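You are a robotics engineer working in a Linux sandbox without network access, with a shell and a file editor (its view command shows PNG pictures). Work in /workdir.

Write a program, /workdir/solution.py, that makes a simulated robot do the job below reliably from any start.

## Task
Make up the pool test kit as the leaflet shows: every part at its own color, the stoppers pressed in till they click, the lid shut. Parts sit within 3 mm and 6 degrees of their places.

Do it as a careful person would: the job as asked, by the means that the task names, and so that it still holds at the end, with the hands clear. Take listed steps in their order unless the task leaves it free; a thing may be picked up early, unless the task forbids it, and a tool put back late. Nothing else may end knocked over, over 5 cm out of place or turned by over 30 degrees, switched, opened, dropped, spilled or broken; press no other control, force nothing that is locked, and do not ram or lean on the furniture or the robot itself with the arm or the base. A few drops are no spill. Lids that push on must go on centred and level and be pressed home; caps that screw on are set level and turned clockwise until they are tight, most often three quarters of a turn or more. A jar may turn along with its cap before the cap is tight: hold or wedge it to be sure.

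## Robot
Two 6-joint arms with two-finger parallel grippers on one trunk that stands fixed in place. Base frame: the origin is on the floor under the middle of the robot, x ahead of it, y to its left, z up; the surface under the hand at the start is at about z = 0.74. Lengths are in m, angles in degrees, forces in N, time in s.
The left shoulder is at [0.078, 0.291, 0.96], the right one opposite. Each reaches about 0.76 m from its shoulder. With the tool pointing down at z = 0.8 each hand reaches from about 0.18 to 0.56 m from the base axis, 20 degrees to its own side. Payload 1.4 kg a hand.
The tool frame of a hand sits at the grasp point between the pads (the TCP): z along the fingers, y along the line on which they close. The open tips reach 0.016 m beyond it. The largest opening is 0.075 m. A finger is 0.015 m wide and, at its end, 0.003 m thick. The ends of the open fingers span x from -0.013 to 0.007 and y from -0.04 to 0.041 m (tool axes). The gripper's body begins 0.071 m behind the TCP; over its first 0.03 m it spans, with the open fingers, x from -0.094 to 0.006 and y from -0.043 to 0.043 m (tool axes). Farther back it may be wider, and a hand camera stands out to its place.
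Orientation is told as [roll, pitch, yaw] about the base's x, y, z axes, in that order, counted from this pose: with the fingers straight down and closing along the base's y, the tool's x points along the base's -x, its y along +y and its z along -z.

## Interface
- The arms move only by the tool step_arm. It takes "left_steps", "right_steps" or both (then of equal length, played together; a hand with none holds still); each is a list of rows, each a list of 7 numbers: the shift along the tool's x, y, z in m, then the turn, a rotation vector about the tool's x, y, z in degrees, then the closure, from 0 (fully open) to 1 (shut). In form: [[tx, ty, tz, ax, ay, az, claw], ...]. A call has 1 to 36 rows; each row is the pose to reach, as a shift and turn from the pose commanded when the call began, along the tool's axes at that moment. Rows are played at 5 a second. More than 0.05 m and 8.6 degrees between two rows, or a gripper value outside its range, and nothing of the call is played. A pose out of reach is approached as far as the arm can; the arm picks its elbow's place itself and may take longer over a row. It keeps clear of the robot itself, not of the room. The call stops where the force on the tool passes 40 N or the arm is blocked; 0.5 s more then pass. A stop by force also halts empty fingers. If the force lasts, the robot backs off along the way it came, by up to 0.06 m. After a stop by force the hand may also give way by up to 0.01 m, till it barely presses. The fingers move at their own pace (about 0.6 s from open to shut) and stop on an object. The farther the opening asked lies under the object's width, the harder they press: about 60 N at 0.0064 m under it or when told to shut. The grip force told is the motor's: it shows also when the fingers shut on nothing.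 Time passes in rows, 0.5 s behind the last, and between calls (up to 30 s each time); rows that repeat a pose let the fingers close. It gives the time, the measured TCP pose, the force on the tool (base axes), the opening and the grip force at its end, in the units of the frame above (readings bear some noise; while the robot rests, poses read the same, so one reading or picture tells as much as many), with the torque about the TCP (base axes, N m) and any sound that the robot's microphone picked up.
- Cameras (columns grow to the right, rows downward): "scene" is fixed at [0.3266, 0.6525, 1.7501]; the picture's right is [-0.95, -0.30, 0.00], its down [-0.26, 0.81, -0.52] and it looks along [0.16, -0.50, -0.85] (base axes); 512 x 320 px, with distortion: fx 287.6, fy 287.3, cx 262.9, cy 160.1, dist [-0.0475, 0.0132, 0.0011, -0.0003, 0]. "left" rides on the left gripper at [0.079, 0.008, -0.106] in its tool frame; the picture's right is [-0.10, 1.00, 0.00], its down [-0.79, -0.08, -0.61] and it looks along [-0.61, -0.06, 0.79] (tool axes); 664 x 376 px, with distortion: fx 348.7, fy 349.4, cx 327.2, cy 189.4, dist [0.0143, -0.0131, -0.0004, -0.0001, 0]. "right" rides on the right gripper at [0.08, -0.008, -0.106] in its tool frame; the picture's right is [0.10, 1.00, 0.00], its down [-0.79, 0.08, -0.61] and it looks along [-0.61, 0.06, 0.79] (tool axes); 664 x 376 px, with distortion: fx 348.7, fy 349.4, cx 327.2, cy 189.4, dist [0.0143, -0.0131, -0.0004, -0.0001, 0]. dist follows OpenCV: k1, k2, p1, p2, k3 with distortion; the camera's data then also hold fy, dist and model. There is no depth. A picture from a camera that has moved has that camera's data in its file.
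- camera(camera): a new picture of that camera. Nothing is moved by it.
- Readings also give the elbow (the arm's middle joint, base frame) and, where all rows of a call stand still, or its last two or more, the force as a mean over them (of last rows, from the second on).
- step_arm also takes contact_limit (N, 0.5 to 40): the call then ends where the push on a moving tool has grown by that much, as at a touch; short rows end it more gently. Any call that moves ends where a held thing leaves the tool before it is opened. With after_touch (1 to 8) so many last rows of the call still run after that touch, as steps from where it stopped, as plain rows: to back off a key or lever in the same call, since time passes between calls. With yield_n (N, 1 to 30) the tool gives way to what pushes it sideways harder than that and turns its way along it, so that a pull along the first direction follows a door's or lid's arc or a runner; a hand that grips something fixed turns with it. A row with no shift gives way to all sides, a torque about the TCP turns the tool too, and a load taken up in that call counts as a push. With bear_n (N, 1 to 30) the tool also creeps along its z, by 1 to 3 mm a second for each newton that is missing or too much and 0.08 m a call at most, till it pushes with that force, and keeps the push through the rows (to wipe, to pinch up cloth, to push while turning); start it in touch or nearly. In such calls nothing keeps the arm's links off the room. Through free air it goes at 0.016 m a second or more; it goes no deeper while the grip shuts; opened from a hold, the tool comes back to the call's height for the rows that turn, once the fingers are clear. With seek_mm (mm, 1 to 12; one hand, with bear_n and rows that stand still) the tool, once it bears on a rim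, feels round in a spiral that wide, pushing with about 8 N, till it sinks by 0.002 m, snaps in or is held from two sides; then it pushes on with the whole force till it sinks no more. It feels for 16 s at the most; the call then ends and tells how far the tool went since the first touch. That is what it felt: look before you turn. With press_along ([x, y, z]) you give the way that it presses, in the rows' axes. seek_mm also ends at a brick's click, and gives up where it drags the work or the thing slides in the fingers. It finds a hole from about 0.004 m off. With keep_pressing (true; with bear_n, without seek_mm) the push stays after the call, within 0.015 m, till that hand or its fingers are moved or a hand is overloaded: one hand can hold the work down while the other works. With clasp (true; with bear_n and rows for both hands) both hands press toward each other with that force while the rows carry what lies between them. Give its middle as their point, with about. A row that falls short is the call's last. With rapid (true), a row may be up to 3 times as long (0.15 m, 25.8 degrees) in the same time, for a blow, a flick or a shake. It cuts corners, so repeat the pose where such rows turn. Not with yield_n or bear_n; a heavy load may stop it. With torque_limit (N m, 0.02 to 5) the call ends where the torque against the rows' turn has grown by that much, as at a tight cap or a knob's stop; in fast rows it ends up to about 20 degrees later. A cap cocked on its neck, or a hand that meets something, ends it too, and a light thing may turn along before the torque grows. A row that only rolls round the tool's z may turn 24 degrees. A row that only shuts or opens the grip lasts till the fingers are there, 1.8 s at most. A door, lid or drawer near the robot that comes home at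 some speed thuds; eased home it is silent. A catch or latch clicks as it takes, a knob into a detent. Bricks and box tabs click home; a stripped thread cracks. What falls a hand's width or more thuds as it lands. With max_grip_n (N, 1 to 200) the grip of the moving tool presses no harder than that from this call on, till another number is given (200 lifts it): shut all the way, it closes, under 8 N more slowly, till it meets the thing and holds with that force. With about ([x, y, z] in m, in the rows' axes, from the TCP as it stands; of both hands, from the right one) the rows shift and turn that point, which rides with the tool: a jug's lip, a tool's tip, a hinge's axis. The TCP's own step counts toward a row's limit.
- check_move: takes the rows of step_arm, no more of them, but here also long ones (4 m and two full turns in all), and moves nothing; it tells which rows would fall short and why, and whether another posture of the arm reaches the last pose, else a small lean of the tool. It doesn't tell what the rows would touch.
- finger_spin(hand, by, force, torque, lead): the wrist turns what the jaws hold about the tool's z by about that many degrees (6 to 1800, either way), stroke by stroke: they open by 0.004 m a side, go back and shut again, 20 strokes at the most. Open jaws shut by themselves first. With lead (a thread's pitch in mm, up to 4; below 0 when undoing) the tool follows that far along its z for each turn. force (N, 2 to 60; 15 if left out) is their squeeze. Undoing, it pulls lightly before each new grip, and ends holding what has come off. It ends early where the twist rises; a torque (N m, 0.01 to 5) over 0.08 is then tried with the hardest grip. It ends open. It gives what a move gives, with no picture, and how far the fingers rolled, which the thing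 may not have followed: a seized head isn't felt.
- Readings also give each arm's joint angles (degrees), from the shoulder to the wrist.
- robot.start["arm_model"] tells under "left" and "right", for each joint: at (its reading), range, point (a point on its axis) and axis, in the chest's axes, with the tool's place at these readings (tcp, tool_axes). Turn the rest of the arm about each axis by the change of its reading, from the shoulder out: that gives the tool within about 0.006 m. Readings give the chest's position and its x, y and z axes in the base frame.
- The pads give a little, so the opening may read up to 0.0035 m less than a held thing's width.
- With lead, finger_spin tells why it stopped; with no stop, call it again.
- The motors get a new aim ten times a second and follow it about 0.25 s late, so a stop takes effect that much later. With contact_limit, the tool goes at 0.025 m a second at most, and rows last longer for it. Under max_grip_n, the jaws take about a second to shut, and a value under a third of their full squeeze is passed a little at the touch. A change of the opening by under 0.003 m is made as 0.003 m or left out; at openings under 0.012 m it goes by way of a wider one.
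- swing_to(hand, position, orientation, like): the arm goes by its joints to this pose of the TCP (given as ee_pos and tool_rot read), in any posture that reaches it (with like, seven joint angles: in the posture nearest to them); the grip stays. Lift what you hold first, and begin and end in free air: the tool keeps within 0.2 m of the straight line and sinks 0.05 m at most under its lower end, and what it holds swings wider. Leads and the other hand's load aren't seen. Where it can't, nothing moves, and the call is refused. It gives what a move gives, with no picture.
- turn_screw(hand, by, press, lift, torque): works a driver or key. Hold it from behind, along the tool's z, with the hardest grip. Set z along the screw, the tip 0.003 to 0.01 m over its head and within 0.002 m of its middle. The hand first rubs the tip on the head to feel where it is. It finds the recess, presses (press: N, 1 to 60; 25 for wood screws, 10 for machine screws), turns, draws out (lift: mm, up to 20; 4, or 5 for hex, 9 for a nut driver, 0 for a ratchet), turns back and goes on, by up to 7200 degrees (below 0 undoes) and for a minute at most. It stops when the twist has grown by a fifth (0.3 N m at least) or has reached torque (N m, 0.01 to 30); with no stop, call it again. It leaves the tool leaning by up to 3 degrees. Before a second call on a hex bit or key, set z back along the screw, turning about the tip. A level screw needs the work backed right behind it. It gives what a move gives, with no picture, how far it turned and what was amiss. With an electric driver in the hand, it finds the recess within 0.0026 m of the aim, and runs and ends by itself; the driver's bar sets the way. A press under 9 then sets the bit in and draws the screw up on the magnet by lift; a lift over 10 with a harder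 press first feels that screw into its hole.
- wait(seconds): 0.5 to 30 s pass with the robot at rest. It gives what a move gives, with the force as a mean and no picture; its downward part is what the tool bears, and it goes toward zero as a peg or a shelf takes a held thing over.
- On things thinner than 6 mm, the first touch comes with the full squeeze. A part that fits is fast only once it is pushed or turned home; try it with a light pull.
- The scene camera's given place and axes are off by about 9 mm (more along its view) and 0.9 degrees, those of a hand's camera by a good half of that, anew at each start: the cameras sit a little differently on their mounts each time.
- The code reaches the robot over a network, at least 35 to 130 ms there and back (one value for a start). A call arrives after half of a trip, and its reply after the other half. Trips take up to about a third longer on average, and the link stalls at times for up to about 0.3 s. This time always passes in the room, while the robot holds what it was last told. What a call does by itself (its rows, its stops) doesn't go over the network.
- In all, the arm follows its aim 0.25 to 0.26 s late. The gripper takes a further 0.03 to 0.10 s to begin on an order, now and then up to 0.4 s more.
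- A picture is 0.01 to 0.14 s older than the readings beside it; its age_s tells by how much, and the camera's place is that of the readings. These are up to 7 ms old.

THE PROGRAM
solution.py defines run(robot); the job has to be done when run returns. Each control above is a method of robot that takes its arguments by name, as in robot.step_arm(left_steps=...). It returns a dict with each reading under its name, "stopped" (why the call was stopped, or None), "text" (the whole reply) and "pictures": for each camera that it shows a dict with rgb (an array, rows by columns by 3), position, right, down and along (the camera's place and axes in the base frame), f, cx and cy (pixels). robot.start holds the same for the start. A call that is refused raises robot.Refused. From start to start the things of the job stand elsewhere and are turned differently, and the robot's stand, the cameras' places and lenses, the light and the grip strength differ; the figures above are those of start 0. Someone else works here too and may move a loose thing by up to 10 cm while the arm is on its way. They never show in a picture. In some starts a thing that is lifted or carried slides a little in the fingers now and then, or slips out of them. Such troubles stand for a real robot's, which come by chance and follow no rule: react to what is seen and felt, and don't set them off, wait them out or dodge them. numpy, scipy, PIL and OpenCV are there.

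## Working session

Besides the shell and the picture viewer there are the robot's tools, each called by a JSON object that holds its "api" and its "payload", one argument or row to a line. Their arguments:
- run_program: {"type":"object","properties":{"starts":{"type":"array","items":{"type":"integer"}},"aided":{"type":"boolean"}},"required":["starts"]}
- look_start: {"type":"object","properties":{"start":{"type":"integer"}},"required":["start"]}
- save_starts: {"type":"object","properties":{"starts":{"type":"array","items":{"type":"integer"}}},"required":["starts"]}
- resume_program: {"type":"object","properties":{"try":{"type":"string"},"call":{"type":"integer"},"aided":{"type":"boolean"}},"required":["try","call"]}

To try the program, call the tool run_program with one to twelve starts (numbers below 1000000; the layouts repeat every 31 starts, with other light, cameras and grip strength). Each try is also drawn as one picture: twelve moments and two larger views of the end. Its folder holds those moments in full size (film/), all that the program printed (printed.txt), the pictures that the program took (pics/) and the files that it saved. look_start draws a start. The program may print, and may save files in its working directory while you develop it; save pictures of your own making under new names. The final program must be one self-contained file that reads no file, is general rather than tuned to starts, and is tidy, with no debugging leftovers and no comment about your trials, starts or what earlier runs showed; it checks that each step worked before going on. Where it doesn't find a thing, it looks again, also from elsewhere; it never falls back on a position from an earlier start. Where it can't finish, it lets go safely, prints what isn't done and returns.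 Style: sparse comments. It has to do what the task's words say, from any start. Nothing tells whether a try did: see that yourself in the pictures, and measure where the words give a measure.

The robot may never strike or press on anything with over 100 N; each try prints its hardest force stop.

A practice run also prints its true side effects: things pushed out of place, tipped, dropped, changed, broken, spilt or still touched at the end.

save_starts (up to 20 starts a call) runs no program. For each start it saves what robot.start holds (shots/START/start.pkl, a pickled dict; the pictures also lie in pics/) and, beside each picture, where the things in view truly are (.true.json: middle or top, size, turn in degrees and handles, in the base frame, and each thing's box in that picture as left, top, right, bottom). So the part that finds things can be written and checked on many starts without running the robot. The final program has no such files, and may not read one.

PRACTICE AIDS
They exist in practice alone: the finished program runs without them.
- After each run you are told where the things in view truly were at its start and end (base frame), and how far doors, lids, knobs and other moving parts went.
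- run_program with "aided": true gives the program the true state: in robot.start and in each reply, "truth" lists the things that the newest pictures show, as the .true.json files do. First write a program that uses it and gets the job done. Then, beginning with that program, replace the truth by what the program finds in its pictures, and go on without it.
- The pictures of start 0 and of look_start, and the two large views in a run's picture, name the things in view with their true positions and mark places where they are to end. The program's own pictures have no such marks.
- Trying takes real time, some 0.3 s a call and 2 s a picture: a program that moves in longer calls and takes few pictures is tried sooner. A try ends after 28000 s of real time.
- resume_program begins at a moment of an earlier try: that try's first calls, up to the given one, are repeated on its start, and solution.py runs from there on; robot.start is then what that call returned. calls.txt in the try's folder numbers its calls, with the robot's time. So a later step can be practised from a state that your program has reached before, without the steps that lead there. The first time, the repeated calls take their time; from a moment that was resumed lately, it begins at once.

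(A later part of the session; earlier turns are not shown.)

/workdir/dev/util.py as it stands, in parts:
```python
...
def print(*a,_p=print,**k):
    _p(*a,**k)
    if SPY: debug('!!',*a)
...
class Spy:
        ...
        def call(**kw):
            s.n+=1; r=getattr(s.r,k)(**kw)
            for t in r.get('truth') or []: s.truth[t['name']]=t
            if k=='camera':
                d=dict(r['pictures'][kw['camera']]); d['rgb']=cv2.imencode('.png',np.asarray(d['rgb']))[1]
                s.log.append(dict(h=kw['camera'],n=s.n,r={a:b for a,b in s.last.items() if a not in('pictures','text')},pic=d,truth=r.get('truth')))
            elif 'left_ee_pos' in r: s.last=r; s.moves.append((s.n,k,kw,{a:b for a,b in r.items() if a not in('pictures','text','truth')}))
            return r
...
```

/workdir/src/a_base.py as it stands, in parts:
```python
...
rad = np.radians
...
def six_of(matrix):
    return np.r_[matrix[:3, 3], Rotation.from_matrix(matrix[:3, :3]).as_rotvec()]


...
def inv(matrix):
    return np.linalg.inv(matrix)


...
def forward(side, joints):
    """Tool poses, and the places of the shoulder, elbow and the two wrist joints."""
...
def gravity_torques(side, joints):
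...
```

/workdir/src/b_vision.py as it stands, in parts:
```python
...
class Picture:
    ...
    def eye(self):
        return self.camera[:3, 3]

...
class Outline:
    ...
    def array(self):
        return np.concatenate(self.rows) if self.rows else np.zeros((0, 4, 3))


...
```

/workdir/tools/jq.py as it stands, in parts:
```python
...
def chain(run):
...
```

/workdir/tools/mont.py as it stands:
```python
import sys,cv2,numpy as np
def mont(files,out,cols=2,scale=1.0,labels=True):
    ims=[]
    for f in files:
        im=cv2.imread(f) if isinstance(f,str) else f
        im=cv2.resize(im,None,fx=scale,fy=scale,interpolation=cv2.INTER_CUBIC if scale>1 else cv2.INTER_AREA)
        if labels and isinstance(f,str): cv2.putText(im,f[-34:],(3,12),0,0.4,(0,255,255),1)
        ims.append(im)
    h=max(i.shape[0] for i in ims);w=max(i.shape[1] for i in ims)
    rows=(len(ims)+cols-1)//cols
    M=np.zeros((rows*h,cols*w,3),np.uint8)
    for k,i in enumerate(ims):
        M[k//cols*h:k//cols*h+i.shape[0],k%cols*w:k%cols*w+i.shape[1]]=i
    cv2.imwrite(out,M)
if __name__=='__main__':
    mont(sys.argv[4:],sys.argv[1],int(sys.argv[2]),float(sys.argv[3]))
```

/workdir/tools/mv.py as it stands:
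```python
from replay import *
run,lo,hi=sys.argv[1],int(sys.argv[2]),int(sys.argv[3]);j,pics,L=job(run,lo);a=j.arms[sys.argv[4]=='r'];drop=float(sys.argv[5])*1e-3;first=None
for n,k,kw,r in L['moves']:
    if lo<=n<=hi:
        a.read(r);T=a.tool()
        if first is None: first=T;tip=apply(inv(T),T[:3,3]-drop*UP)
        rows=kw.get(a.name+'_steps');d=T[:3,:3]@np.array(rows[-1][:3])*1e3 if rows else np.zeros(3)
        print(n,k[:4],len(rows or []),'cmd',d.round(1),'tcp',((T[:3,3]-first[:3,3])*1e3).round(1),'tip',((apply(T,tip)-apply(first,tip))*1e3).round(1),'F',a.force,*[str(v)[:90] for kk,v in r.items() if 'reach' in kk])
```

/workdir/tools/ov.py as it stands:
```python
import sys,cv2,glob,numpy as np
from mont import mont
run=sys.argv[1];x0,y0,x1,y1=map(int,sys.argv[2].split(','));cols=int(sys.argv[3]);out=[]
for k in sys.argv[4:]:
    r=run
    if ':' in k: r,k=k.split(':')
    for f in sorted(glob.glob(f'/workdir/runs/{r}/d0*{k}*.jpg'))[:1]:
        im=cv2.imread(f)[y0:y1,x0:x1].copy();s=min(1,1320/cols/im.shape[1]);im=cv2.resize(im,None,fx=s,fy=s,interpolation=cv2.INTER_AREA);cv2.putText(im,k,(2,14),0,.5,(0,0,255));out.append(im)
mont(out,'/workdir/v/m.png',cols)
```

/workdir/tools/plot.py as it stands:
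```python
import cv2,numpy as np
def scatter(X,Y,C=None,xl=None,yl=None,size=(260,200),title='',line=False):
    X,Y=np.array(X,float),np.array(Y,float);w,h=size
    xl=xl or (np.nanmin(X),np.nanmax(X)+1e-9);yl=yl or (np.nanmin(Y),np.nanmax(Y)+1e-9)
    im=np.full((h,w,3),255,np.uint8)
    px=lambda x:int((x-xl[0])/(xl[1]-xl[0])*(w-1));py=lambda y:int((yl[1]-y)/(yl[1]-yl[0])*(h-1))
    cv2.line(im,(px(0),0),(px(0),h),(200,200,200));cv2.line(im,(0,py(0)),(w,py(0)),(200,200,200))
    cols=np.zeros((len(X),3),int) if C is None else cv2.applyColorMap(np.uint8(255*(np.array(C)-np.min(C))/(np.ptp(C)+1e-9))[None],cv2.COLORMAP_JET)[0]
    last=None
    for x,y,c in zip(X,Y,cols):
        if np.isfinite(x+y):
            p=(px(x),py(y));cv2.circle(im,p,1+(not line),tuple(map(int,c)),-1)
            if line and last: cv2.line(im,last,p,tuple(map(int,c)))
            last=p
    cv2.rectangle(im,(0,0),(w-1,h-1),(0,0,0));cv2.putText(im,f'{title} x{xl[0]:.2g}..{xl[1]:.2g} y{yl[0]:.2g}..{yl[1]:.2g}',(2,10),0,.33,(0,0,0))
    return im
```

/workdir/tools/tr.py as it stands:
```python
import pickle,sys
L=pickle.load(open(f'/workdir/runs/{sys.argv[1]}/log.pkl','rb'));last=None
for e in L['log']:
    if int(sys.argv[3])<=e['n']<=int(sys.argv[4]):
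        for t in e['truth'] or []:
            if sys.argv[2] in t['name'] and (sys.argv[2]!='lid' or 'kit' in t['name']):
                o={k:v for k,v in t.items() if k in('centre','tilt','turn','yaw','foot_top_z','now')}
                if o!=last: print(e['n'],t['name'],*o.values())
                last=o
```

View /workdir/v/m.png

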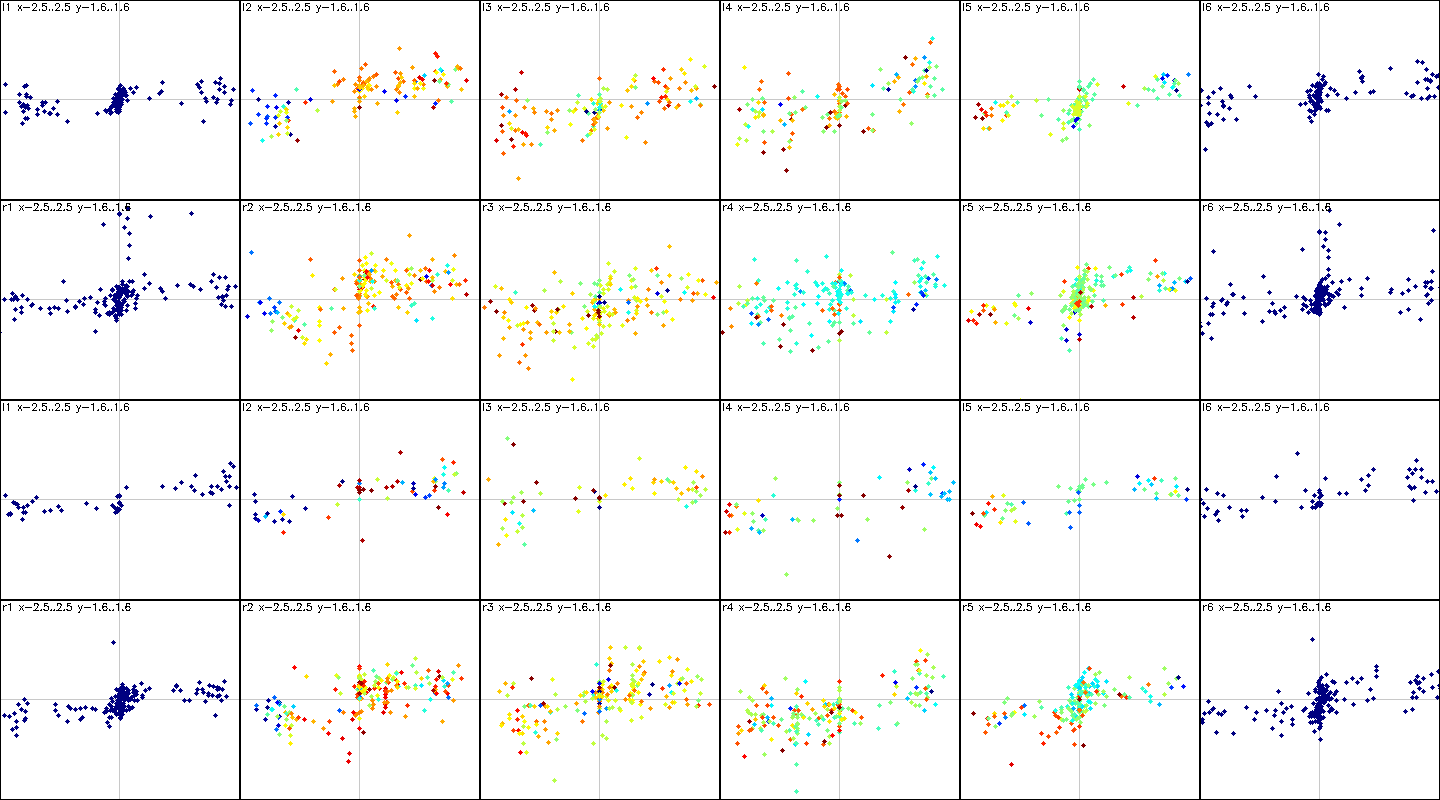

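```bash
cd /workdir/tools && cat > hy2.py <<'EOF'
from jq import *
from plot import scatter
def sim(mine,delta):
    h=np.zeros(6);out=[]
    for e in mine:
        last=e['c0']
        for c in e['c']:
            if np.isfinite(c).all() and np.isfinite(last).all(): h=np.clip(h+c-last,-delta,delta)
            last=c
        out.append(h)
    return np.array(out)
for run in sys.argv[1:]:
  E=chain(run)
  for name in('left','right'):
    mine=[e for e in E if e['name']==name and e['kw']]
    if len(mine)<60: continue
    ok=np.array([np.isfinite(e['c']).all() and abs(e['F'][2])<2 and not e['r']['stopped'] and len(e['c'])>2 and float(e['r'][name+'_grip_force'])<5 for e in mine])
    lag=np.array([e['c'][-1]-e['q'] for e in mine]);Q=np.array([e['q'] for e in mine]);side=mine[0]['side']
    ok&=(abs(np.nan_to_num(lag))<rad(1.5)).all(1)
    G=gravity_torques(side,Q)
    def res(x): return (lag-sim(mine,rad(x[:6]))-rad(x[6:12])-G*rad(x[12:]))[ok]
    r=least_squares(lambda x:np.r_[np.degrees(res(x)).ravel(),x[6:]*.3],np.r_[[.25]*6,[0]*12],loss='soft_l1',f_scale=.2,diff_step=1e-2)
    def cart(l): return (forward(side,Q[ok]+l)[0]-forward(side,Q[ok])[0])[:,:3,3]*1e3
    def rot(l): return np.degrees([six_of(inv(a)@b)[3:] for a,b in zip(forward(side,Q[ok]+l)[0],forward(side,Q[ok])[0])])
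    print(run,name,ok.sum(),'d',r.x[:6],'off',r.x[6:12],'g',r.x[13:17])
    print('    raw',np.degrees(lag[ok]).std(0),cart(lag[ok]).std(0),' res',np.degrees(res(r.x)).std(0),cart(res(r.x)).std(0),rot(res(r.x)).std(0))
EOF
python3 hy2.py 022_start7 022_start0 022_start4 023_start5 023_start4
```

```text
022_start7 left 23 d [0.13 0.29 0.2  0.31 0.21 0.16] off [-0.02  0.26 -0.92 -0.11 -0.    0.07] g [-0.03  0.16  0.33 -0.06]
    raw [0.19 0.32 0.38 0.44 0.26 0.27] [1.38 1.21 1.8 ]  res [0.16 0.18 0.32 0.33 0.16 0.21] [1.01 0.84 0.89] [0.14 0.18 0.12]
022_start7 right 29 d [0.1  0.33 0.24 0.25 0.2  0.13] off [ 0.06  0.37 -0.25  0.05 -0.    0.04] g [-0.04  0.03  0.14 -0.15]
    raw [0.16 0.33 0.36 0.34 0.25 0.2 ] [1.14 1.09 2.38]  res [0.13 0.15 0.27 0.24 0.15 0.17] [0.74 0.85 1.13] [0.14 0.21 0.15]
022_start0 left 37 d [0.16 0.42 0.25 0.32 0.17 0.16] off [ 0.01  0.06 -0.1   0.16 -0.02 -0.01] g [-0.02  0.03 -0.23 -0.67]
    raw [0.21 0.48 0.39 0.44 0.24 0.23] [1.46 1.23 2.89]  res [0.15 0.27 0.33 0.28 0.15 0.19] [0.81 0.99 1.24] [0.13 0.19 0.15]
022_start0 right 27 d [0.13 0.37 0.35 0.22 0.15 0.15] off [ 0.07  0.34 -0.85 -0.55 -0.1   0.02] g [-0.06  0.18  0.42 -0.48]
    raw [0.24 0.43 0.47 0.44 0.22 0.29] [1.68 1.48 2.42]  res [0.19 0.24 0.31 0.36 0.15 0.26] [1.04 0.97 1.76] [0.15 0.24 0.22]
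022_start4 left 31 d [0.15 0.36 0.26 0.19 0.3  0.22] off [ 0.01 -0.01 -0.09  0.12  0.    0.03] g [ 0.   -0.01  0.04 -0.06]
    raw [0.18 0.41 0.36 0.31 0.33 0.25] [1.52 0.9  2.27]  res [0.13 0.18 0.26 0.25 0.16 0.16] [0.93 0.69 1.11] [0.17 0.19 0.16]
022_start4 right 19 d [0.13 0.39 0.32 0.24 0.22 0.21] off [-0.    0.11  0.07 -0.27  0.04 -0.01] g [-0.01 -0.02  0.24 -0.38]
    raw [0.16 0.4  0.36 0.31 0.28 0.22] [1.32 1.03 2.74]  res [0.1  0.13 0.18 0.21 0.17 0.11] [0.5  0.51 0.95] [0.15 0.13 0.1 ]
023_start5 left 19 d [ 0.24  0.26 -0.09  0.18  0.18  0.15] off [ 0.12  0.16 -0.   -0.04 -0.02  0.14] g [-0.03  0.03 -0.06  0.16]
    raw [0.26 0.3  0.21 0.24 0.22 0.26] [0.71 1.1  1.99]  res [0.12 0.17 0.21 0.14 0.16 0.23] [0.55 0.89 0.98] [0.16 0.2  0.2 ]
023_start5 right 35 d [0.16 0.27 0.29 0.35 0.22 0.23] off [-0.07  0.11 -0.34  0.12 -0.04 -0.07] g [-0.01  0.06 -0.16 -0.6 ]
    raw [0.19 0.3  0.34 0.41 0.29 0.26] [1.41 0.79 2.39]  res [0.12 0.15 0.24 0.21 0.17 0.16] [0.74 0.65 1.11] [0.15 0.19 0.14]
023_start4 right 13 d [0.14 0.45 0.28 0.27 0.11 0.2 ] off [-0.12  0.3   0.4  -0.3   0.05 -0.12] g [-0.03 -0.07  0.1  -0.44]
    raw [0.19 0.45 0.31 0.34 0.24 0.24] [1.03 1.64 3.08]  res [0.15 0.12 0.13 0.21 0.16 0.14] [0.8  1.21 0.91] [0.11 0.24 0.14]
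```

```bash
cd /workdir/tools && python3 jq.py 023_start0 524 536 r; python3 mv.py 023_start0 527 536 r 80;  grep " down\| plan" ../runs/023_start0/debug.txt | sed -n '18,40p' | cut -c1-100; python3 tr.py 023_start0 block 300 510 | head -40
```

```text
524 3 lag [ 0.   -0.11  0.31 -0.39  0.08  0.32] last [-0.  -0.1  2.  -1.9  0.1  0.3] xyz [-0.1  0.5 -0.2] [0.8 1.9 0.5] [ 43.  47. -35.  48.  25. -37.]
525 2 lag [-0.08 -0.23 -0.29  0.31  0.15 -0.02] last [0. 0. 0. 0. 0. 0.] xyz [ 0.3 -0.2  3.5] [6.  4.9 2.1] 
526 2 lag [ 0.05 -0.33 -0.28  0.34  0.22 -0.04] last [0. 0. 0. 0. 0. 0.] xyz [-0.9  0.7  4.3] [ 1.7  2.4 -0.3] 
527 w lag [ 0.05 -0.33 -0.28  0.34  0.22 -0.09] last [0. 0. 0. 0. 0. 0.] xyz [-0.8  0.7  4.3] [ 1.6  2.1 -0.2] 
529 w lag [ 0.05 -0.33 -0.28  0.34  0.22 -0.09] last [0. 0. 0. 0. 0. 0.] xyz [-0.8  0.7  4.3] [ 1.5  1.2 -0.1] 
531 2 lag [ 0.05 -0.52  0.3  -0.34 -0.12  0.14] last [0. 0. 0. 0. 0. 0.] xyz [0.2 0.4 3.5] [2.6 2.2 0.2] 
532 6 lag [-0.   -0.61  0.84 -0.97 -0.13  0.19] last [ 0.   0.1  1.9 -2.  -0.   0. ] xyz [0.8 0.3 2. ] [3.6 3.5 0.9] 
533 10 lag [-0.03  0.23  0.65 -1.23 -0.16  0.16] last [ 0.   0.8  2.5 -3.5 -0.1  0.1] xyz [ 1.3  0.4 -4.2] [ 0.7 -0.6  1.2] 
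534 2 lag [-0.05 -0.24  0.25 -0.45  0.08  0.07] last [0. 0. 0. 0. 0. 0.] xyz [0.8 0.5 1.6] [-1.4 -0.7 -0.6] 
535 6 lag [ 0.07 -0.08  0.13  0.1   0.09  0.12] last [-0.1 -0.2 -9.2  9.5  0.  -0.1] xyz [-1.4  0.1 -0.1] [5.9 5.4 1.3] 
536 w lag [-0.   -0.07  0.07  0.16  0.1   0.09] last [0. 0. 0. 0. 0. 0.] xyz [-0.9 -0.4  0.1] [-0.3  0.   0.4] 
527 wait 0 cmd [0. 0. 0.] tcp [0. 0. 0.] tip [0. 0. 0.] F [ 1.6  2.1 -0.2]
529 wait 0 cmd [0. 0. 0.] tcp [0. 0. 0.] tip [0. 0. 0.] F [ 1.5  1.2 -0.1]
531 step 2 cmd [ 0.6 -0.9 -1.6] tcp [-0.4 -0.6 -0.7] tip [-0.5 -0.7 -0.7] F [2.6 2.2 0.2]
532 step 6 cmd [ -0.   -0.5 -11.6] tcp [ -0.8  -0.5 -10.9] tip [ -0.9  -0.8 -10.9] F [3.6 3.5 0.9]
533 step 10 cmd [ -0.6  -2.1 -50. ] tcp [ -1.2  -0.2 -54.8] tip [ -0.9  -0.1 -54.8] F [ 0.7 -0.6  1.2]
534 step 2 cmd [-1.1  0.7  7. ] tcp [ -1.9  -0.  -53.5] tip [ -1.6  -0.1 -53.5] F [-1.4 -0.7 -0.6]
535 step 6 cmd [-0.4  3.  71.9] tcp [-0.6  0.3 20.1] tip [ 0.2  0.6 20.1] F [5.9 5.4 1.3]
536 wait 0 cmd [0. 0. 0.] tcp [-1.1  0.7 19.9] tip [-0.3  1.1 19.9] F [-0.3  0.   0.4]
[275 77s]  down [-1.72 -0.98  0.99] [ 0.3 -0.4  1.3]
[280 80s]  plan 1.645 entry 0.086 own 0.8 station 0 1
[291 81s]  plan 0.072 entry 0.0 own 0.0 station 0 1
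[308 85s]  down [-2.74  1.39 -2.28] [ 2.1 -1.1  3.5]
[315 86s]  plan 7.095 entry 5.913 own 1.0 station 0 1
[328 87s]  plan 0.182 entry 0.0 own 0.0 station 0 1
[400 96s]  plan 1.661 entry 0.0 own 0.0 station 0 1
[474 107s]  plan 3.166 entry 0.0 own 0.0 station 0 1
[496 110s]  down [-0.98 -2.62  0.04] [-2.2 -1.3  0.6]
[503 111s]  plan 1.779 entry 0.204 own 0.25 station 0 1
[516 112s]  plan 1.28 entry 0.0 own 0.0 station 0 1
[533 114s]  down [ 1.22 -0.35 -7.  ] [ 0.7 -0.6  1.2]
[585 116s]  plan 2.725 entry 0.0 own 0.0 station 0 1
[659 121s]  plan 4.228 entry 0.0 own 0.0 station 0 1
[734 126s]  plan 5.712 entry 0.0 own 0.0 station 0 1
[754 128s]  down [  1.61  -1.95 -13.41] [ 0.5 -0.1  3.6]
[806 131s]  plan 7.194 entry 0.0 own 0.0 station 0 1
[879 136s]  plan 8.708 entry 0.0 own 0.0 station 0 1
[956 141s]  plan 10.205 entry 0.0 own 0.0 station 0 1
[1029 146s]  plan 11.701 entry 0.0 own 0.0 station 0 1
[1104 152s]  plan 13.214 entry 0.0 own 0.0 station 0 1
[1179 157s]  plan 14.7 entry 0.0 own 0.0 station 0 1
[1254 163s]  plan 16.189 entry 0.0 own 0.0 station 0 1
301 twin comparator block [0.691, -0.116, 0.78] -106.0 0 [0.74, 0.82]
328 twin comparator block [0.661, -0.147, 0.866] -131.0 3 [0.823, 0.909]
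332 twin comparator block [0.439, 0.126, 0.831] -90.0 1 [0.79, 0.871]
337 twin comparator block [0.437, 0.122, 0.81] -90.0 1 [0.77, 0.85]
351 twin comparator block [0.435, 0.116, 0.815] -90.0 0 [0.775, 0.855]
357 twin comparator block [0.438, 0.123, 0.811] -92.0 1 [0.77, 0.851]
359 twin comparator block [0.438, 0.124, 0.811] -92.0 1 [0.77, 0.851]
374 twin comparator block [0.433, 0.124, 0.815] -92.0 1 [0.774, 0.856]
381 twin comparator block [0.437, 0.126, 0.81] -93.0 1 [0.769, 0.851]
400 twin comparator block [0.433, 0.122, 0.888] -90.0 1 [0.847, 0.929]
405 twin comparator block [0.437, 0.129, 0.834] -94.0 2 [0.792, 0.876]
409 twin comparator block [0.434, 0.125, 0.812] -94.0 2 [0.77, 0.854]
424 twin comparator block [0.434, 0.12, 0.812] -94.0 1 [0.771, 0.853]
426 twin comparator block [0.434, 0.12, 0.812] -94.0 1 [0.771, 0.854]
431 twin comparator block [0.438, 0.123, 0.81] -94.0 2 [0.768, 0.851]
433 twin comparator block [0.438, 0.124, 0.81] -94.0 2 [0.768, 0.851]
448 twin comparator block [0.432, 0.123, 0.812] -94.0 1 [0.771, 0.853]
455 twin comparator block [0.436, 0.125, 0.814] -94.0 1 [0.773, 0.855]
457 twin comparator block [0.436, 0.125, 0.814] -94.0 1 [0.772, 0.855]
474 twin comparator block [0.435, 0.126, 0.89] -94.0 2 [0.848, 0.932]
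480 twin comparator block [0.436, 0.131, 0.831] -93.0 1 [0.79, 0.872]
487 twin comparator block [0.436, 0.126, 0.809] -91.0 0 [0.769, 0.85]
501 twin comparator block [0.437, 0.126, 0.784] -91.0 0 [0.744, 0.824]
```

```bash
cd /workdir/tools && sed -i "s/d0\*{k}/d*{k}/" ov.py && rm -f ../v/m.png; python3 ov.py 023_start0 0,0,1328,752 2 0337_held 0359_side 0530_side 0530_host; ls ../v/m.png
```

```text
../v/m.png
```

View /workdir/v/m.png

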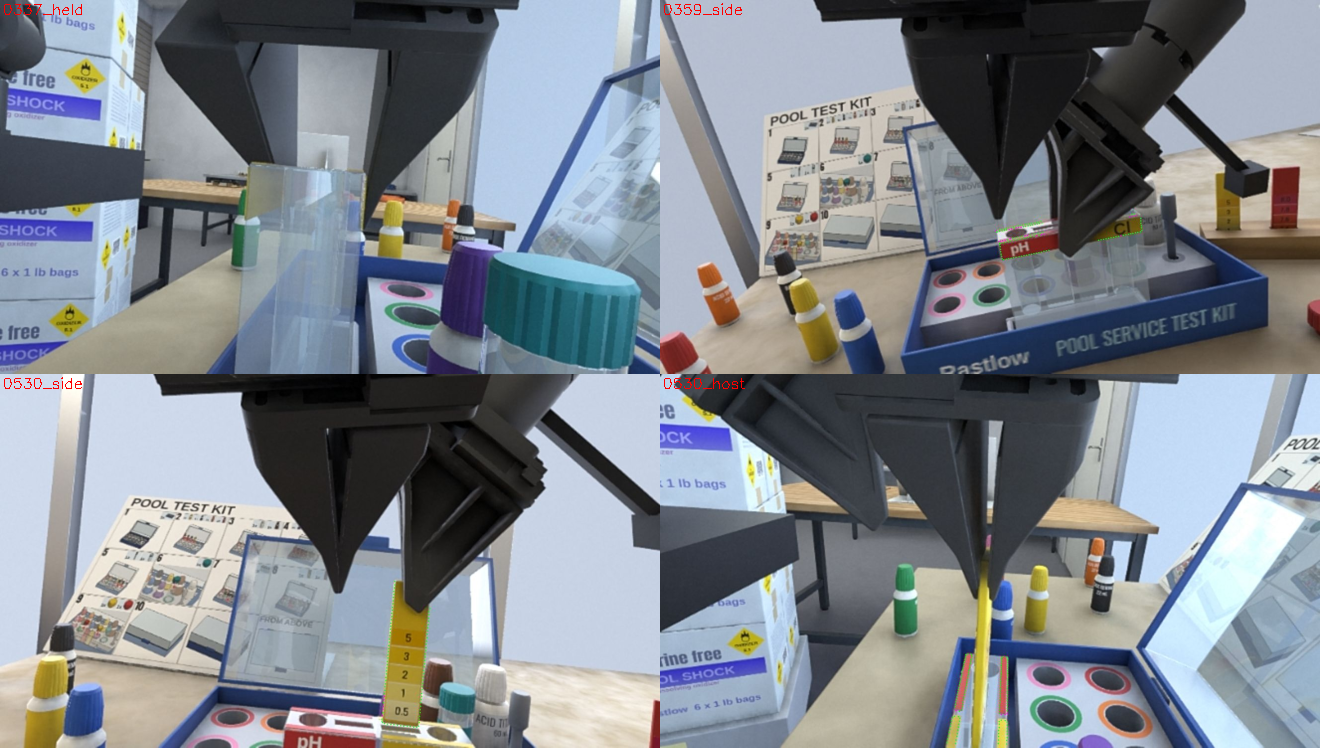

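```bash
cd /workdir/tools && cat > hy3.py <<'EOF'
from jq import *
from plot import scatter
D=[]
for run in sys.argv[1:]:
  E=chain(run)
  for name in('left','right'):
    mine=[e for e in E if e['name']==name and e['kw']][:330]
    side=mine[0]['side']
    rows=[];ends=[];last=None
    for e in mine:
        c=np.r_[e['c0'][None],e['c']];d=np.nan_to_num(np.diff(c,axis=0));rows+=list(d);ends.append(len(rows)-1)
    Q=np.array([e['q'] for e in mine]);lag=np.array([e['c'][-1]-e['q'] for e in mine])
    G=abs(gravity_torques(side,Q));idx=np.searchsorted(ends,np.arange(len(rows)))
    ok=np.array([np.isfinite(e['c']).all() and abs(e['F'][2])<1.6 and not e['r']['stopped'] for e in mine])&(abs(np.nan_to_num(lag))<rad(1.6)).all(1)
    gap=np.array([float(e['r'][name+'_finger_gap']) if float(e['r'][name+'_grip_force'])>5 else 0 for e in mine])
    T=forward(side,Q)[0];J=np.stack([(forward(side,Q+d)[0]-T)[:,:3,3]/1e-5 for d in np.eye(6)*1e-5],2)
    kind=np.select([(gap>.0235)&(gap<.0262),(gap>.034)&(gap<.037),(gap>.027)&(gap<.029)],[1,2,3],0)
    ok&=(gap<.04)&((T[:,2,3]>.87)|(gap==0))
    D.append(dict(run=run+name[0],rows=np.array(rows),ends=np.array(ends),lag=lag,G=G,idx=idx,ok=ok,J=J,kind=kind,n=np.array([len(e['c']) for e in mine]),Q=Q,side=side))
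N=max(len(d['rows']) for d in D)
R=np.zeros((N,len(D),6));GG=np.zeros((N,len(D),6))
for i,d in enumerate(D): R[:len(d['rows']),i]=d['rows'];GG[:len(d['rows']),i]=d['G'][d['idx']]
def model(x):
    delta=rad(x[:6])+rad(x[6:12])*GG;H=np.zeros_like(R);h=np.zeros((len(D),6))
    for k in range(N): h=np.clip(h+R[k],-delta[k],delta[k]);H[k]=h
    out=[]
    for i,d in enumerate(D):
        w=np.r_[0,x[12:15]][d['kind']]
        out.append(H[d['ends'],i]+d['J'][:,2]*w[:,None]*np.r_[1,1,1,x[15],x[15],x[15]]/80+rad(x[16:22]))
    return out
def res(x): return [(d['lag']-m)[d['ok']] for d,m in zip(D,model(x))]
x0=np.r_[.14,.2,.2,.25,.2,.17,[0]*6,.3,.7,1,1,[0]*6]
def f(x): return np.r_[np.degrees(np.concatenate(res(x))).ravel()/.2,(x-x0)*.5]
r=least_squares(f,x0+1e-3,loss='soft_l1',diff_step=None,jac=lambda x:np.stack([(f(x+d)-f(x-d))/.02 for d in np.eye(len(x))*.01],1),max_nfev=12)
np.set_printoptions(precision=3);print(r.x[:6],r.x[6:12],r.x[12:16],r.x[16:])
allc=[];alln=[];allr=[]
for d,e in zip(D,res(r.x)):
    c=np.einsum('nij,nj->ni',d['J'][d['ok']],e)*1e3;raw=np.einsum('nij,nj->ni',d['J'][d['ok']],d['lag'][d['ok']])*1e3
    print(d['run'],len(e),raw.std(0).round(2),c.std(0).round(2),c.mean(0).round(2));allc.append(c);alln.append(d['n'][d['ok']])
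c=np.concatenate(allc);n=np.concatenate(alln)
for lo,hi in((1,2),(3,5),(6,10),(11,40)): m=(n>=lo)&(n<=hi);print(lo,hi,m.sum(),c[m].std(0))
print('serial corr',[np.corrcoef(c[1:,k],c[:-1,k])[0,1].round(2) for k in range(3)])
EOF
python3 hy3.py 022_start7 022_start0 022_start4 022_start5 023_start5 023_start4 023_start0
```

```text
[0.139 0.071 0.177 0.141 0.191 0.182] [ 0.     0.029  0.003  0.074  0.317 -0.   ] [0.385 1.068 2.228 5.453] [-0.008 -0.018 -0.023 -0.023 -0.001  0.   ]
022_start7l 72 [1.24 1.14 1.93] [0.92 0.8  1.34] [ 0.18 -0.   -0.  ]
022_start7r 85 [1.12 0.96 2.6 ] [0.8  0.85 1.19] [-0.12  0.24  0.12]
022_start0l 98 [1.35 1.17 3.  ] [0.99 0.92 1.96] [-0.19  0.16  0.09]
022_start0r 62 [1.31 1.05 3.44] [1.14 0.99 1.58] [-0.24  0.45  0.47]
022_start4l 86 [1.34 1.1  2.47] [0.85 0.7  1.18] [-0.    0.    0.06]
022_start4r 73 [1.14 1.02 2.55] [0.63 0.66 1.45] [-0.11  0.29 -0.18]
022_start5l 75 [1.3  0.92 2.01] [0.73 0.58 1.35] [ 0.02  0.12 -0.44]
022_start5r 94 [1.18 0.89 2.21] [0.77 0.68 1.32] [ 0.34 -0.62 -0.07]
023_start5l 41 [1.04 0.91 1.95] [0.55 0.46 1.18] [-0.15  0.47 -0.22]
023_start5r 97 [1.19 0.85 2.55] [0.7  0.67 1.83] [ 0.02 -0.58 -0.27]
023_start4l 25 [1.49 0.95 1.91] [1.01 0.89 1.35] [-0.11  0.34 -0.14]
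023_start4r 56 [1.35 1.3  2.75] [0.8  1.03 1.04] [ 0.36 -0.63 -0.22]
023_start0l 60 [1.48 1.29 2.19] [1.2  1.19 1.57] [-0.31 -0.14  0.01]
023_start0r 108 [1.3  1.49 3.7 ] [0.99 1.05 2.06] [-0.28  0.47  0.16]
1 2 269 [0.967 0.917 2.359]
3 5 35 [0.561 0.739 1.356]
6 10 382 [0.873 0.862 1.035]
11 40 346 [0.893 1.006 1.123]
serial corr [np.float64(0.15), np.float64(0.28), np.float64(0.08)]
```

```bash
cd /workdir
cat tools/ed.py; cat src/g_survey.py; sed -n 250,424p src/d_parts.py
```

```text
def edit(path, *pairs):
    path='/workdir/'+path
    s=open(path).read()
    for a,b in pairs:
        if isinstance(a,tuple):
            i=s.index(a[0]); j=s.index(a[1],i) if a[1] else len(s); s=s[:i]+b+s[j:]
        else:
            assert s.count(a)==1,(path,a,s.count(a)); s=s.replace(a,b)
    open(path,'w').write(s)
# ---------------------------------------------------------------- the bench and how to look at it

SURVEYED = np.array([(x, y, TABLE + 0.035) for x in np.arange(0.18, 0.83, 0.04) for y in np.arange(-0.58, 0.61, 0.04)])


class Bench:
    def __init__(self, robot):
        self.arms = [Arm(robot, name) for name in ('left', 'right')]
        self.case, self.lid, self.free_depth = None, LID_OPEN, 0.24
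        self.pictures = []
        self.random = np.random.default_rng(1)

    def other(self, arm):
        return self.arms[arm is self.arms[0]]

    def leaflet_space(self):
        """The back of the table, where the leaflet stands."""
        return solid(self.case, (self.free_depth, -0.08, 0), (0.6, 0.7, 0.32))

    def fixed_solids(self, arm, other_parked=False):
        other = self.other(arm)
        solids = ROBOT_SOLIDS + arm_solids(other, home(other) if other_parked else other.joints)
        if self.case is None:
            return solids + [solid(shift(z=TABLE), (0.38, -1, 0), (1, 1, 0.21))]
        return solids + case_solids(self.case) + lid_solids(self.case, self.lid) + [self.leaflet_space()]

    def move(self, arm, goal):
        """Goes to these readings, over the heads of the things on the table."""
        solids = self.fixed_solids(arm) + [table_solid(THINGS_TOP - 0.015)]
        arm.case_seen = None
        arm.follow(route(arm, goal, arm.spheres(), solids))
        if np.linalg.norm(arm.miss(arm.tool(goal))) > 0.012:
            debug('missed', arm.miss(arm.tool(goal)) * 1e3, np.degrees(goal), extras(arm.reply))

    def park(self, arm):
        if travel(arm.joints, home(arm)) > 0.1:
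            self.move(arm, home(arm))

    def look(self, arm):
        self.pictures.append(arm.look())
        return self.pictures[-1]

    def views(self, arm, target, nearest, farthest, count=700, solids=()):
        """Joint readings and camera poses from which `target` shows in the free part of the picture."""
        def between(low, high):
            return self.random.uniform(low, high, count)
        offset = target - shoulder(arm.side)
        axes = tool_axes(np.arctan2(offset[1], offset[0]) + between(-1.6, 1.6), between(-0.6, 0.9), between(-0.3, 0.3))
        sight = unit(np.c_[between(-0.25, 0.25), between(-0.3, -0.12), np.ones(count)]) @ arm.lens[:3, :3].T
        local = arm.lens[:3, 3] + between(nearest, farthest)[:, None] * sight
        joints = arm.joints_for(pose(axes, target - np.einsum('nij,nj->ni', axes, local)))
        joints = joints[(strain(joints) < 1) & (joint_margin(joints) > rad(5)) & (abs(arm.tool(joints)[:, 1, 3]) < 0.6)]
        solids = [*solids, *self.fixed_solids(arm, not solids), table_solid(THINGS_TOP)]
        joints = joints[room_for(arm, joints, hand_spheres(0.0), solids) > 0.025]
        return joints, arm.tool(joints) @ arm.lens

    def screens(self):
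        """The big things that can stand in a camera's way."""
        x, y = CASE_HALF
        return [solid(lid_frame(self.case, self.lid), (-LID_LENGTH, -y, 0), (0, y, LID_DEPTH)), ROBOT_SOLIDS[0]]

    def in_sight(self, eyes, points):
        return unhidden(eyes[:, None], points, self.screens())

    def first_look(self):
        for arm in self.arms:
            arm.set_gap(0)
            self.park(arm)
        for x, y in itertools.product((0.42, 0.3, 0.55), (0.1, -0.1, 0.3, -0.3)):
            arm, target = self.arms[y < 0], np.array([x, y, TABLE])
            joints, cameras = self.views(arm, target, 0.35, 0.45)
            if len(joints):
                self.park(self.other(arm))
                self.move(arm, joints[np.argmin(travel(arm.joints, joints))])
                fit = find_case(self.look(arm))
                if fit:
                    self.case = standing(*fit.pose[:2, 3], yaw_of(fit.pose))
                    return
        raise Stuck('the case was not found')

    def coverage(self, arm, cameras, points, sharp):
        """How well each point (columns) shows from each camera pose (rows) of this arm, its fingers shut."""
        sample_picture = next(p for p in self.pictures if p.arm is arm)
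        local = apply(inv(cameras), points)
        shown = sample_picture.shows(sample_picture.project(local, np.eye(4)))
        return shown * self.in_sight(cameras[:, :3, 3], points) * np.minimum(sharp / np.linalg.norm(local, axis=-1), 1) ** 2

    def survey(self, points, pictures=(), sharp=0.42, most=12):
        """Takes pictures until every point has been seen well from two directions."""
        def directions(cameras):
            return unit(cameras[:, None, :3, 3] - points).astype(np.float32)

        options = []
        for arm in self.arms:
            targets = points[self.random.permutation(len(points))[:12]]
            found = [self.views(arm, target, 0.6 * sharp, 0.5, 1800 // len(targets)) for target in targets]
            joints, cameras = (np.concatenate(column)[::2] for column in zip(*found))
            if len(joints):
                options.append([arm, joints, self.coverage(arm, cameras, points, sharp), directions(cameras)])
        need, plan = np.full(len(points), 2.0), []

        def note(quality, direction):
            need[:] = np.maximum(need - quality, 0)
            for option in options:
                novelty = np.minimum(np.linalg.norm(option[3] - direction, axis=-1) / 0.4, 1)
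                option[2] = option[2] * (1 - quality * (1 - novelty))

        for picture in pictures:
            note(0.5 * self.coverage(picture.arm, picture.camera[None], points, sharp)[0], directions(picture.camera[None])[0])
        while options and len(plan) < most:
            gains = [(np.minimum(option[2], need) * need).sum(1) for option in options]
            k = np.argmax([gain.max() for gain in gains])
            if gains[k].max() < 0.02 * len(points):
                break
            arm, joints, quality, direction = (options[k][0], *(column[gains[k].argmax()] for column in options[k][1:]))
            plan.append((arm, joints))
            note(quality, direction)
        debug('survey', len(plan), (need > 0.5).mean(), (need > 1.2).mean())
        return [picture for arm in self.arms for picture in self.tour(arm, [q for a, q in plan if a is arm])]

    def tour(self, arm, views):
        pictures = []
        if views:
            self.park(self.other(arm))
            arm.claw = 1.0
        while views:
            self.move(arm, views.pop(np.argmin(travel(arm.joints, np.array(views)))))
            pictures.append(self.look(arm))
        return pictures

    def calibrate(self):
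        sightings, fingers = [], {}
        wells = apply(self.case, np.array([well_centre(name) for name in ('teal', 'red', 'yellow', 'pink')]))
        for arm in self.arms:
            joints, cameras = self.views(arm, wells.mean(0), 0.22, 0.42, 3000)
            offsets = cameras[:, :3, 3] - wells.mean(0)
            joints = joints[self.in_sight(cameras[:, :3, 3], wells).all(1) & (unit(offsets)[:, 2] > 0.62)]
            chosen = [joints[np.argmin(travel(joints, np.median(joints, 0)))]]
            while len(chosen) < 8:
                chosen.append(joints[np.argmax(np.min([np.linalg.norm(joints - q, axis=1) for q in chosen], 0))])
            for picture in self.tour(arm, chosen):
                fit = find_case(picture)
                if fit:
                    sightings.append((picture, inv(fit.pose) @ picture.camera, fit.information))
            fingers[arm], fit = fit_fingers([p for p in self.pictures if p.arm is arm])
            debug(arm.name, len(joints), len(sightings), fit.hits)
        self.case, result = calibrate(self.arms, sightings, self.case, fingers)
        debug('cost', result.cost, len(result.fun))
        for picture in self.pictures:
            picture.locate()
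        self.balance_colours()

    def balance_colours(self):
        plate = apply(self.case, np.array([(0.028, y, PLATE) for y in (-0.091, -0.043, 0.003, 0.049, 0.095)]))
        for arm in self.arms:
            seen = [(p, p.project(plate)) for p in self.pictures if p.arm is arm and unit(p.eye - plate[2])[2] > 0.55]
            colours = np.concatenate([sample(p.rgb, pixels)[p.shows(pixels)] for p, pixels in seen])
            arm.balance = (200 / np.median(colours, 0)).astype(np.float32)


        part.depth -= 0.0015 * part.clicks
    return parts


def visible_outline(part, frame, picture, solids, spacing=0.002, glare=False):
    outline = part.outline(apply(inv(frame), picture.eye), spacing, glare)
    return outline[unhidden(picture.eye, apply(frame, outline[:, 0]), solids)]


def fit_part(picture, part, prior, spread, solids=(), ladders=WIDE_AND_NARROW, hidden=None):
    slack = np.hypot(0.3, 0.2 * MM * picture.focal[0] / np.linalg.norm(picture.eye - prior[:3, 3]))
    return best_fit(Fit(picture, prior, spread, lambda frame: visible_outline(part, frame, picture, solids, glare=glare),
                        paint_edge, hidden, reaches, slack) for reaches in ladders for glare in part.glares)


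def view_quality(picture, part, frame, solids):
    points = apply(frame, np.array([point for point, _ in part.probes]))
    shown = picture.shows(picture.project(points))
    if not shown.any():
        return 0.0
    shown &= unhidden(picture.eye, points, solids)
    return shown.mean() ** 2 * min(0.3 / np.linalg.norm(picture.eye - points[0]), 1.2) ** 2


def edge_scores(picture, part, frame, moves, solids):
    """How well the part's edges show for each of these small moves, and how much this picture counts."""
    outline = visible_outline(part, frame, picture, solids, 0.005)
    points = apply(frame, outline[:, 0])
    pixels = picture.project(points)
    out = picture.project(points + 1e-3 * outline[:, 2] @ frame[:3, :3].T) - pixels
    normals = unit((picture.project(points + 1e-3 * outline[:, 1] @ frame[:3, :3].T) - pixels)[:, ::-1] * [-1, 1])
    usable = picture.shows(pixels)
    if usable.sum() < 6:
        return np.zeros(len(moves)), 0.0
    distance = np.linalg.norm(picture.eye - frame[:3, 3])
    reach = np.clip(0.002 * picture.focal[0] / distance, 1.5, 5)
    across = (normals * np.sign((normals * out).sum(1, keepdims=True)) * reach)[usable]
    pixels = picture.project(points[usable] + moves[:, None])
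    inside, outside = (log_colour(picture.colours(pixels + sign * across)) for sign in (-1, 1))
    rating = edge_rating(inside, outside, np.linalg.norm(outside - inside, axis=-1), outline[usable, 3])
    return rating.mean(1), usable.mean() ** 2 * min(0.3 / distance, 1.5) ** 2


def edge_grain(picture):
    """At each pixel the edge's doubled direction, as long as the edge is strong for its surroundings."""
    gy, gx = np.gradient(cv2.GaussianBlur(log_colour(picture.rgb), (0, 0), 0.8), axis=(0, 1))
    strength = np.sqrt((gx * gx + gy * gy).sum(2, keepdims=True)) + 1e-6
    grain = cv2.GaussianBlur(np.dstack([(gx * gx - gy * gy).sum(2), 2 * (gx * gy).sum(2)]) / strength, (0, 0), 1.2)
    return grain / (cv2.GaussianBlur(strength, (0, 0), 10)[..., None] + 0.008)


class Search:
    """Finds parts in a stretch of the table from several pictures."""

    CELL = 0.004

    def __init__(self, pictures, low, high, screens):
        self.pictures, self.screens = pictures, screens
        self.xs, self.ys = (np.arange(a, b, self.CELL) for a, b in zip(low, high))
        self.levels, self.votes = {}, {}

    def cells(self, height):
        return np.stack(np.broadcast_arrays(self.xs[:, None], self.ys, TABLE + height), -1)

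    def level(self, height):
        """For each picture: the cells at this height that it shows, their colours and their weights."""
        if height not in self.levels:
            cells = self.cells(height).reshape(-1, 3)
            self.levels[height] = []
            for picture in self.pictures:
                pixels = picture.project(cells)
                shown = np.flatnonzero(picture.shows(pixels))
                shown = shown[unhidden(picture.eye, cells[shown], self.screens)]
                weight = np.minimum(0.3 / np.linalg.norm(cells[shown] - picture.eye, axis=1), 1) ** 2
                self.levels[height].append((shown.astype(np.int32), picture.colours(pixels[shown]).astype(np.float16),
                                            weight.astype(np.float16)))
        return self.levels[height]

    def vote(self, paint, height):
        key = paint, 0.013 * round(height / 0.013)
        if key not in self.votes:
            total, weights = np.zeros((2, len(self.xs) * len(self.ys)), np.float32)
            for shown, colours, weight in self.level(key[1]):
                total[shown] += weight * likeness(log_colour(colours), PAINTS[paint])
                weights[shown] += weight
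            self.votes[key] = (total / (weights + 0.15)).reshape(len(self.xs), -1)
        return self.votes[key]

    def paint_votes(self, part, stance):
        total = 0
        for point, paint in part.probes:
            x, y, z = apply(stance, point)
            votes = self.vote(paint, z)
            total = total + cv2.warpAffine(votes, np.array([[1, 0, -y / self.CELL], [0, 1, -x / self.CELL]]),
                                           votes.shape[::-1])
        return total / len(part.probes)

    def shape_votes(self, part):
        """How well the flanks and rims of an upright round part stand out from the clutter, at each cell."""
        flanks = [(z, np.interp(z, (z0, z1), (r0, r1))) for z0, z1, r0, r1, paint in part.sections if paint
                  for z in np.arange(z0 + 0.005, z1, 0.012)]
        rims = [(0, part.sections[0][2]), part.sections[-3][::2][:2], (part.height, -part.sections[-1][3])]
        total, weights = np.zeros((2, len(self.xs) * len(self.ys)), np.float32)
        for picture, (shown, _, weight) in zip(self.pictures, self.level(0.039)):
            cells, grain = self.cells(0.0).reshape(-1, 3)[shown], edge_grain(picture)
            nearer = unit((picture.eye - cells) * [1, 1, 0])
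            x, y = unit(picture.project(cells + part.height * UP) - picture.project(cells)).T

            def upright(edges, way):
                ratings = [sample(grain, picture.project(cells + z * UP + radius * way)) for z, radius in edges]
                return np.clip((np.array(ratings) * np.c_[y * y - x * x, -2 * x * y]).sum(-1), -0.6, 0.6).mean(0)

            if len(shown):
                sides = np.minimum(*(upright(flanks, np.cross(sign * UP, nearer)) for sign in (1, -1)))
                total[shown] += weight * (sides - 0.5 * upright(rims, nearer) + 0.1)
                weights[shown] += weight
        return np.maximum(total / (weights + 0.15), 0).reshape(len(self.xs), -1)

    def guesses(self, part, stances, count, taken, by_shape):
        maps = np.array([self.paint_votes(part, stance) for stance in stances])
        if by_shape:
            maps = np.sqrt(maps) * self.shape_votes(part)
        best, which = np.max(maps, 0), np.argmax(maps, 0)
        best = best - 0.7 * cv2.GaussianBlur(best, (0, 0), 0.03 / self.CELL)
        best[clearance(self.cells(0.02)[..., None, :], 0.0, taken) < 0.004] = 0
        for _ in range(count):
            i, j = np.unravel_index(best.argmax(), best.shape)
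            if best[i, j] > 0.05:
                yield shift(self.xs[i], self.ys[j], TABLE) @ stances[which[i, j]]
            cv2.circle(best, (int(j), int(i)), 5, 0, -1)

    def settle(self, part, frame, turning):
        """Moves a guess to where the part's edges show best; gives the score and the pose."""
        middle = apply(frame, part.height / 2 * UP)
        pictures = sorted(self.pictures, key=lambda picture: -view_quality(picture, part, frame, self.screens))[:6]
        for span, swing in ((0.006, 0), (0.003, 5)):
            moves = np.array([(x, y, 0) for x in np.linspace(-span, span, 5) for y in np.linspace(-span, span, 5)])
            results = []
            for angle in rad([0, swing, -swing] if swing and turning else [0]):
                turned = shift(*middle) @ standing(0, 0, angle, 0) @ shift(*-middle) @ frame
                scores, weights = zip(*(edge_scores(p, part, turned, moves, self.screens) for p in pictures))
                scores = np.dot(weights, scores) / (sum(weights) + 0.1)
                results.append((scores.max(), shift(*moves[scores.argmax()]) @ turned))
            score, frame = max(results, key=lambda result: result[0])
        return score, frame

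    def confirm(self, part, frame):
        """The share of the part's edges that the best pictures show, and the pose that they agree on."""
        qualities = np.array([view_quality(picture, part, frame, self.screens) for picture in self.pictures])
        total, information, pull = 0, np.diag(np.r_[[0.01] * 3, [0.1] * 3] ** -2), np.zeros(6)
        for k in np.argsort(-qualities)[:4]:
            if qualities[k] > 0:
                fit = fit_part(self.pictures[k], part, frame, np.r_[[0.004] * 3, [0.03] * 3], self.screens, [(10, 5, 2.5)])
                total += qualities[k] * fit.share
                weight = fit.share ** 2 * inv(inv(fit.information) + covariance(sigmas(3, 1.1)))
                information, pull = information + weight, pull + weight @ six_of(inv(frame) @ fit.pose)
        moved = frame @ step(np.linalg.solve(information, pull)) @ inv(frame)
        middle = apply(frame, part.height / 2 * UP)
        change = standing(*apply(moved, middle)[:2], yaw_of(moved), 0) @ shift(*-middle[:2])
        return total / (np.sort(qualities)[-4:].sum() + 0.05), change @ frame

    def find(self, part, taken, lying=False):
        """The likeliest poses of the part outside the taken solids, each with its share of edges found."""
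        by_shape = part.name == 'white' and not lying
        count = 5 if by_shape else 30 if part.name in ('white', 'stirrer') else 8
        guesses = self.guesses(part, part.stances()[lying], count, taken, by_shape)
        settled = sorted((self.settle(part, guess, lying or not part.round) for guess in guesses), key=lambda r: -r[0])
        results = []
        for score, frame in settled:
            if score > 0.4 * settled[0][0] and len(results) < 5 and all(
                    np.linalg.norm(frame[:3, 3] - other[:3, 3]) > 0.012 for _, other in results):
                results.append(self.confirm(part, frame))
        return sorted(results, key=lambda result: -result[0])
```

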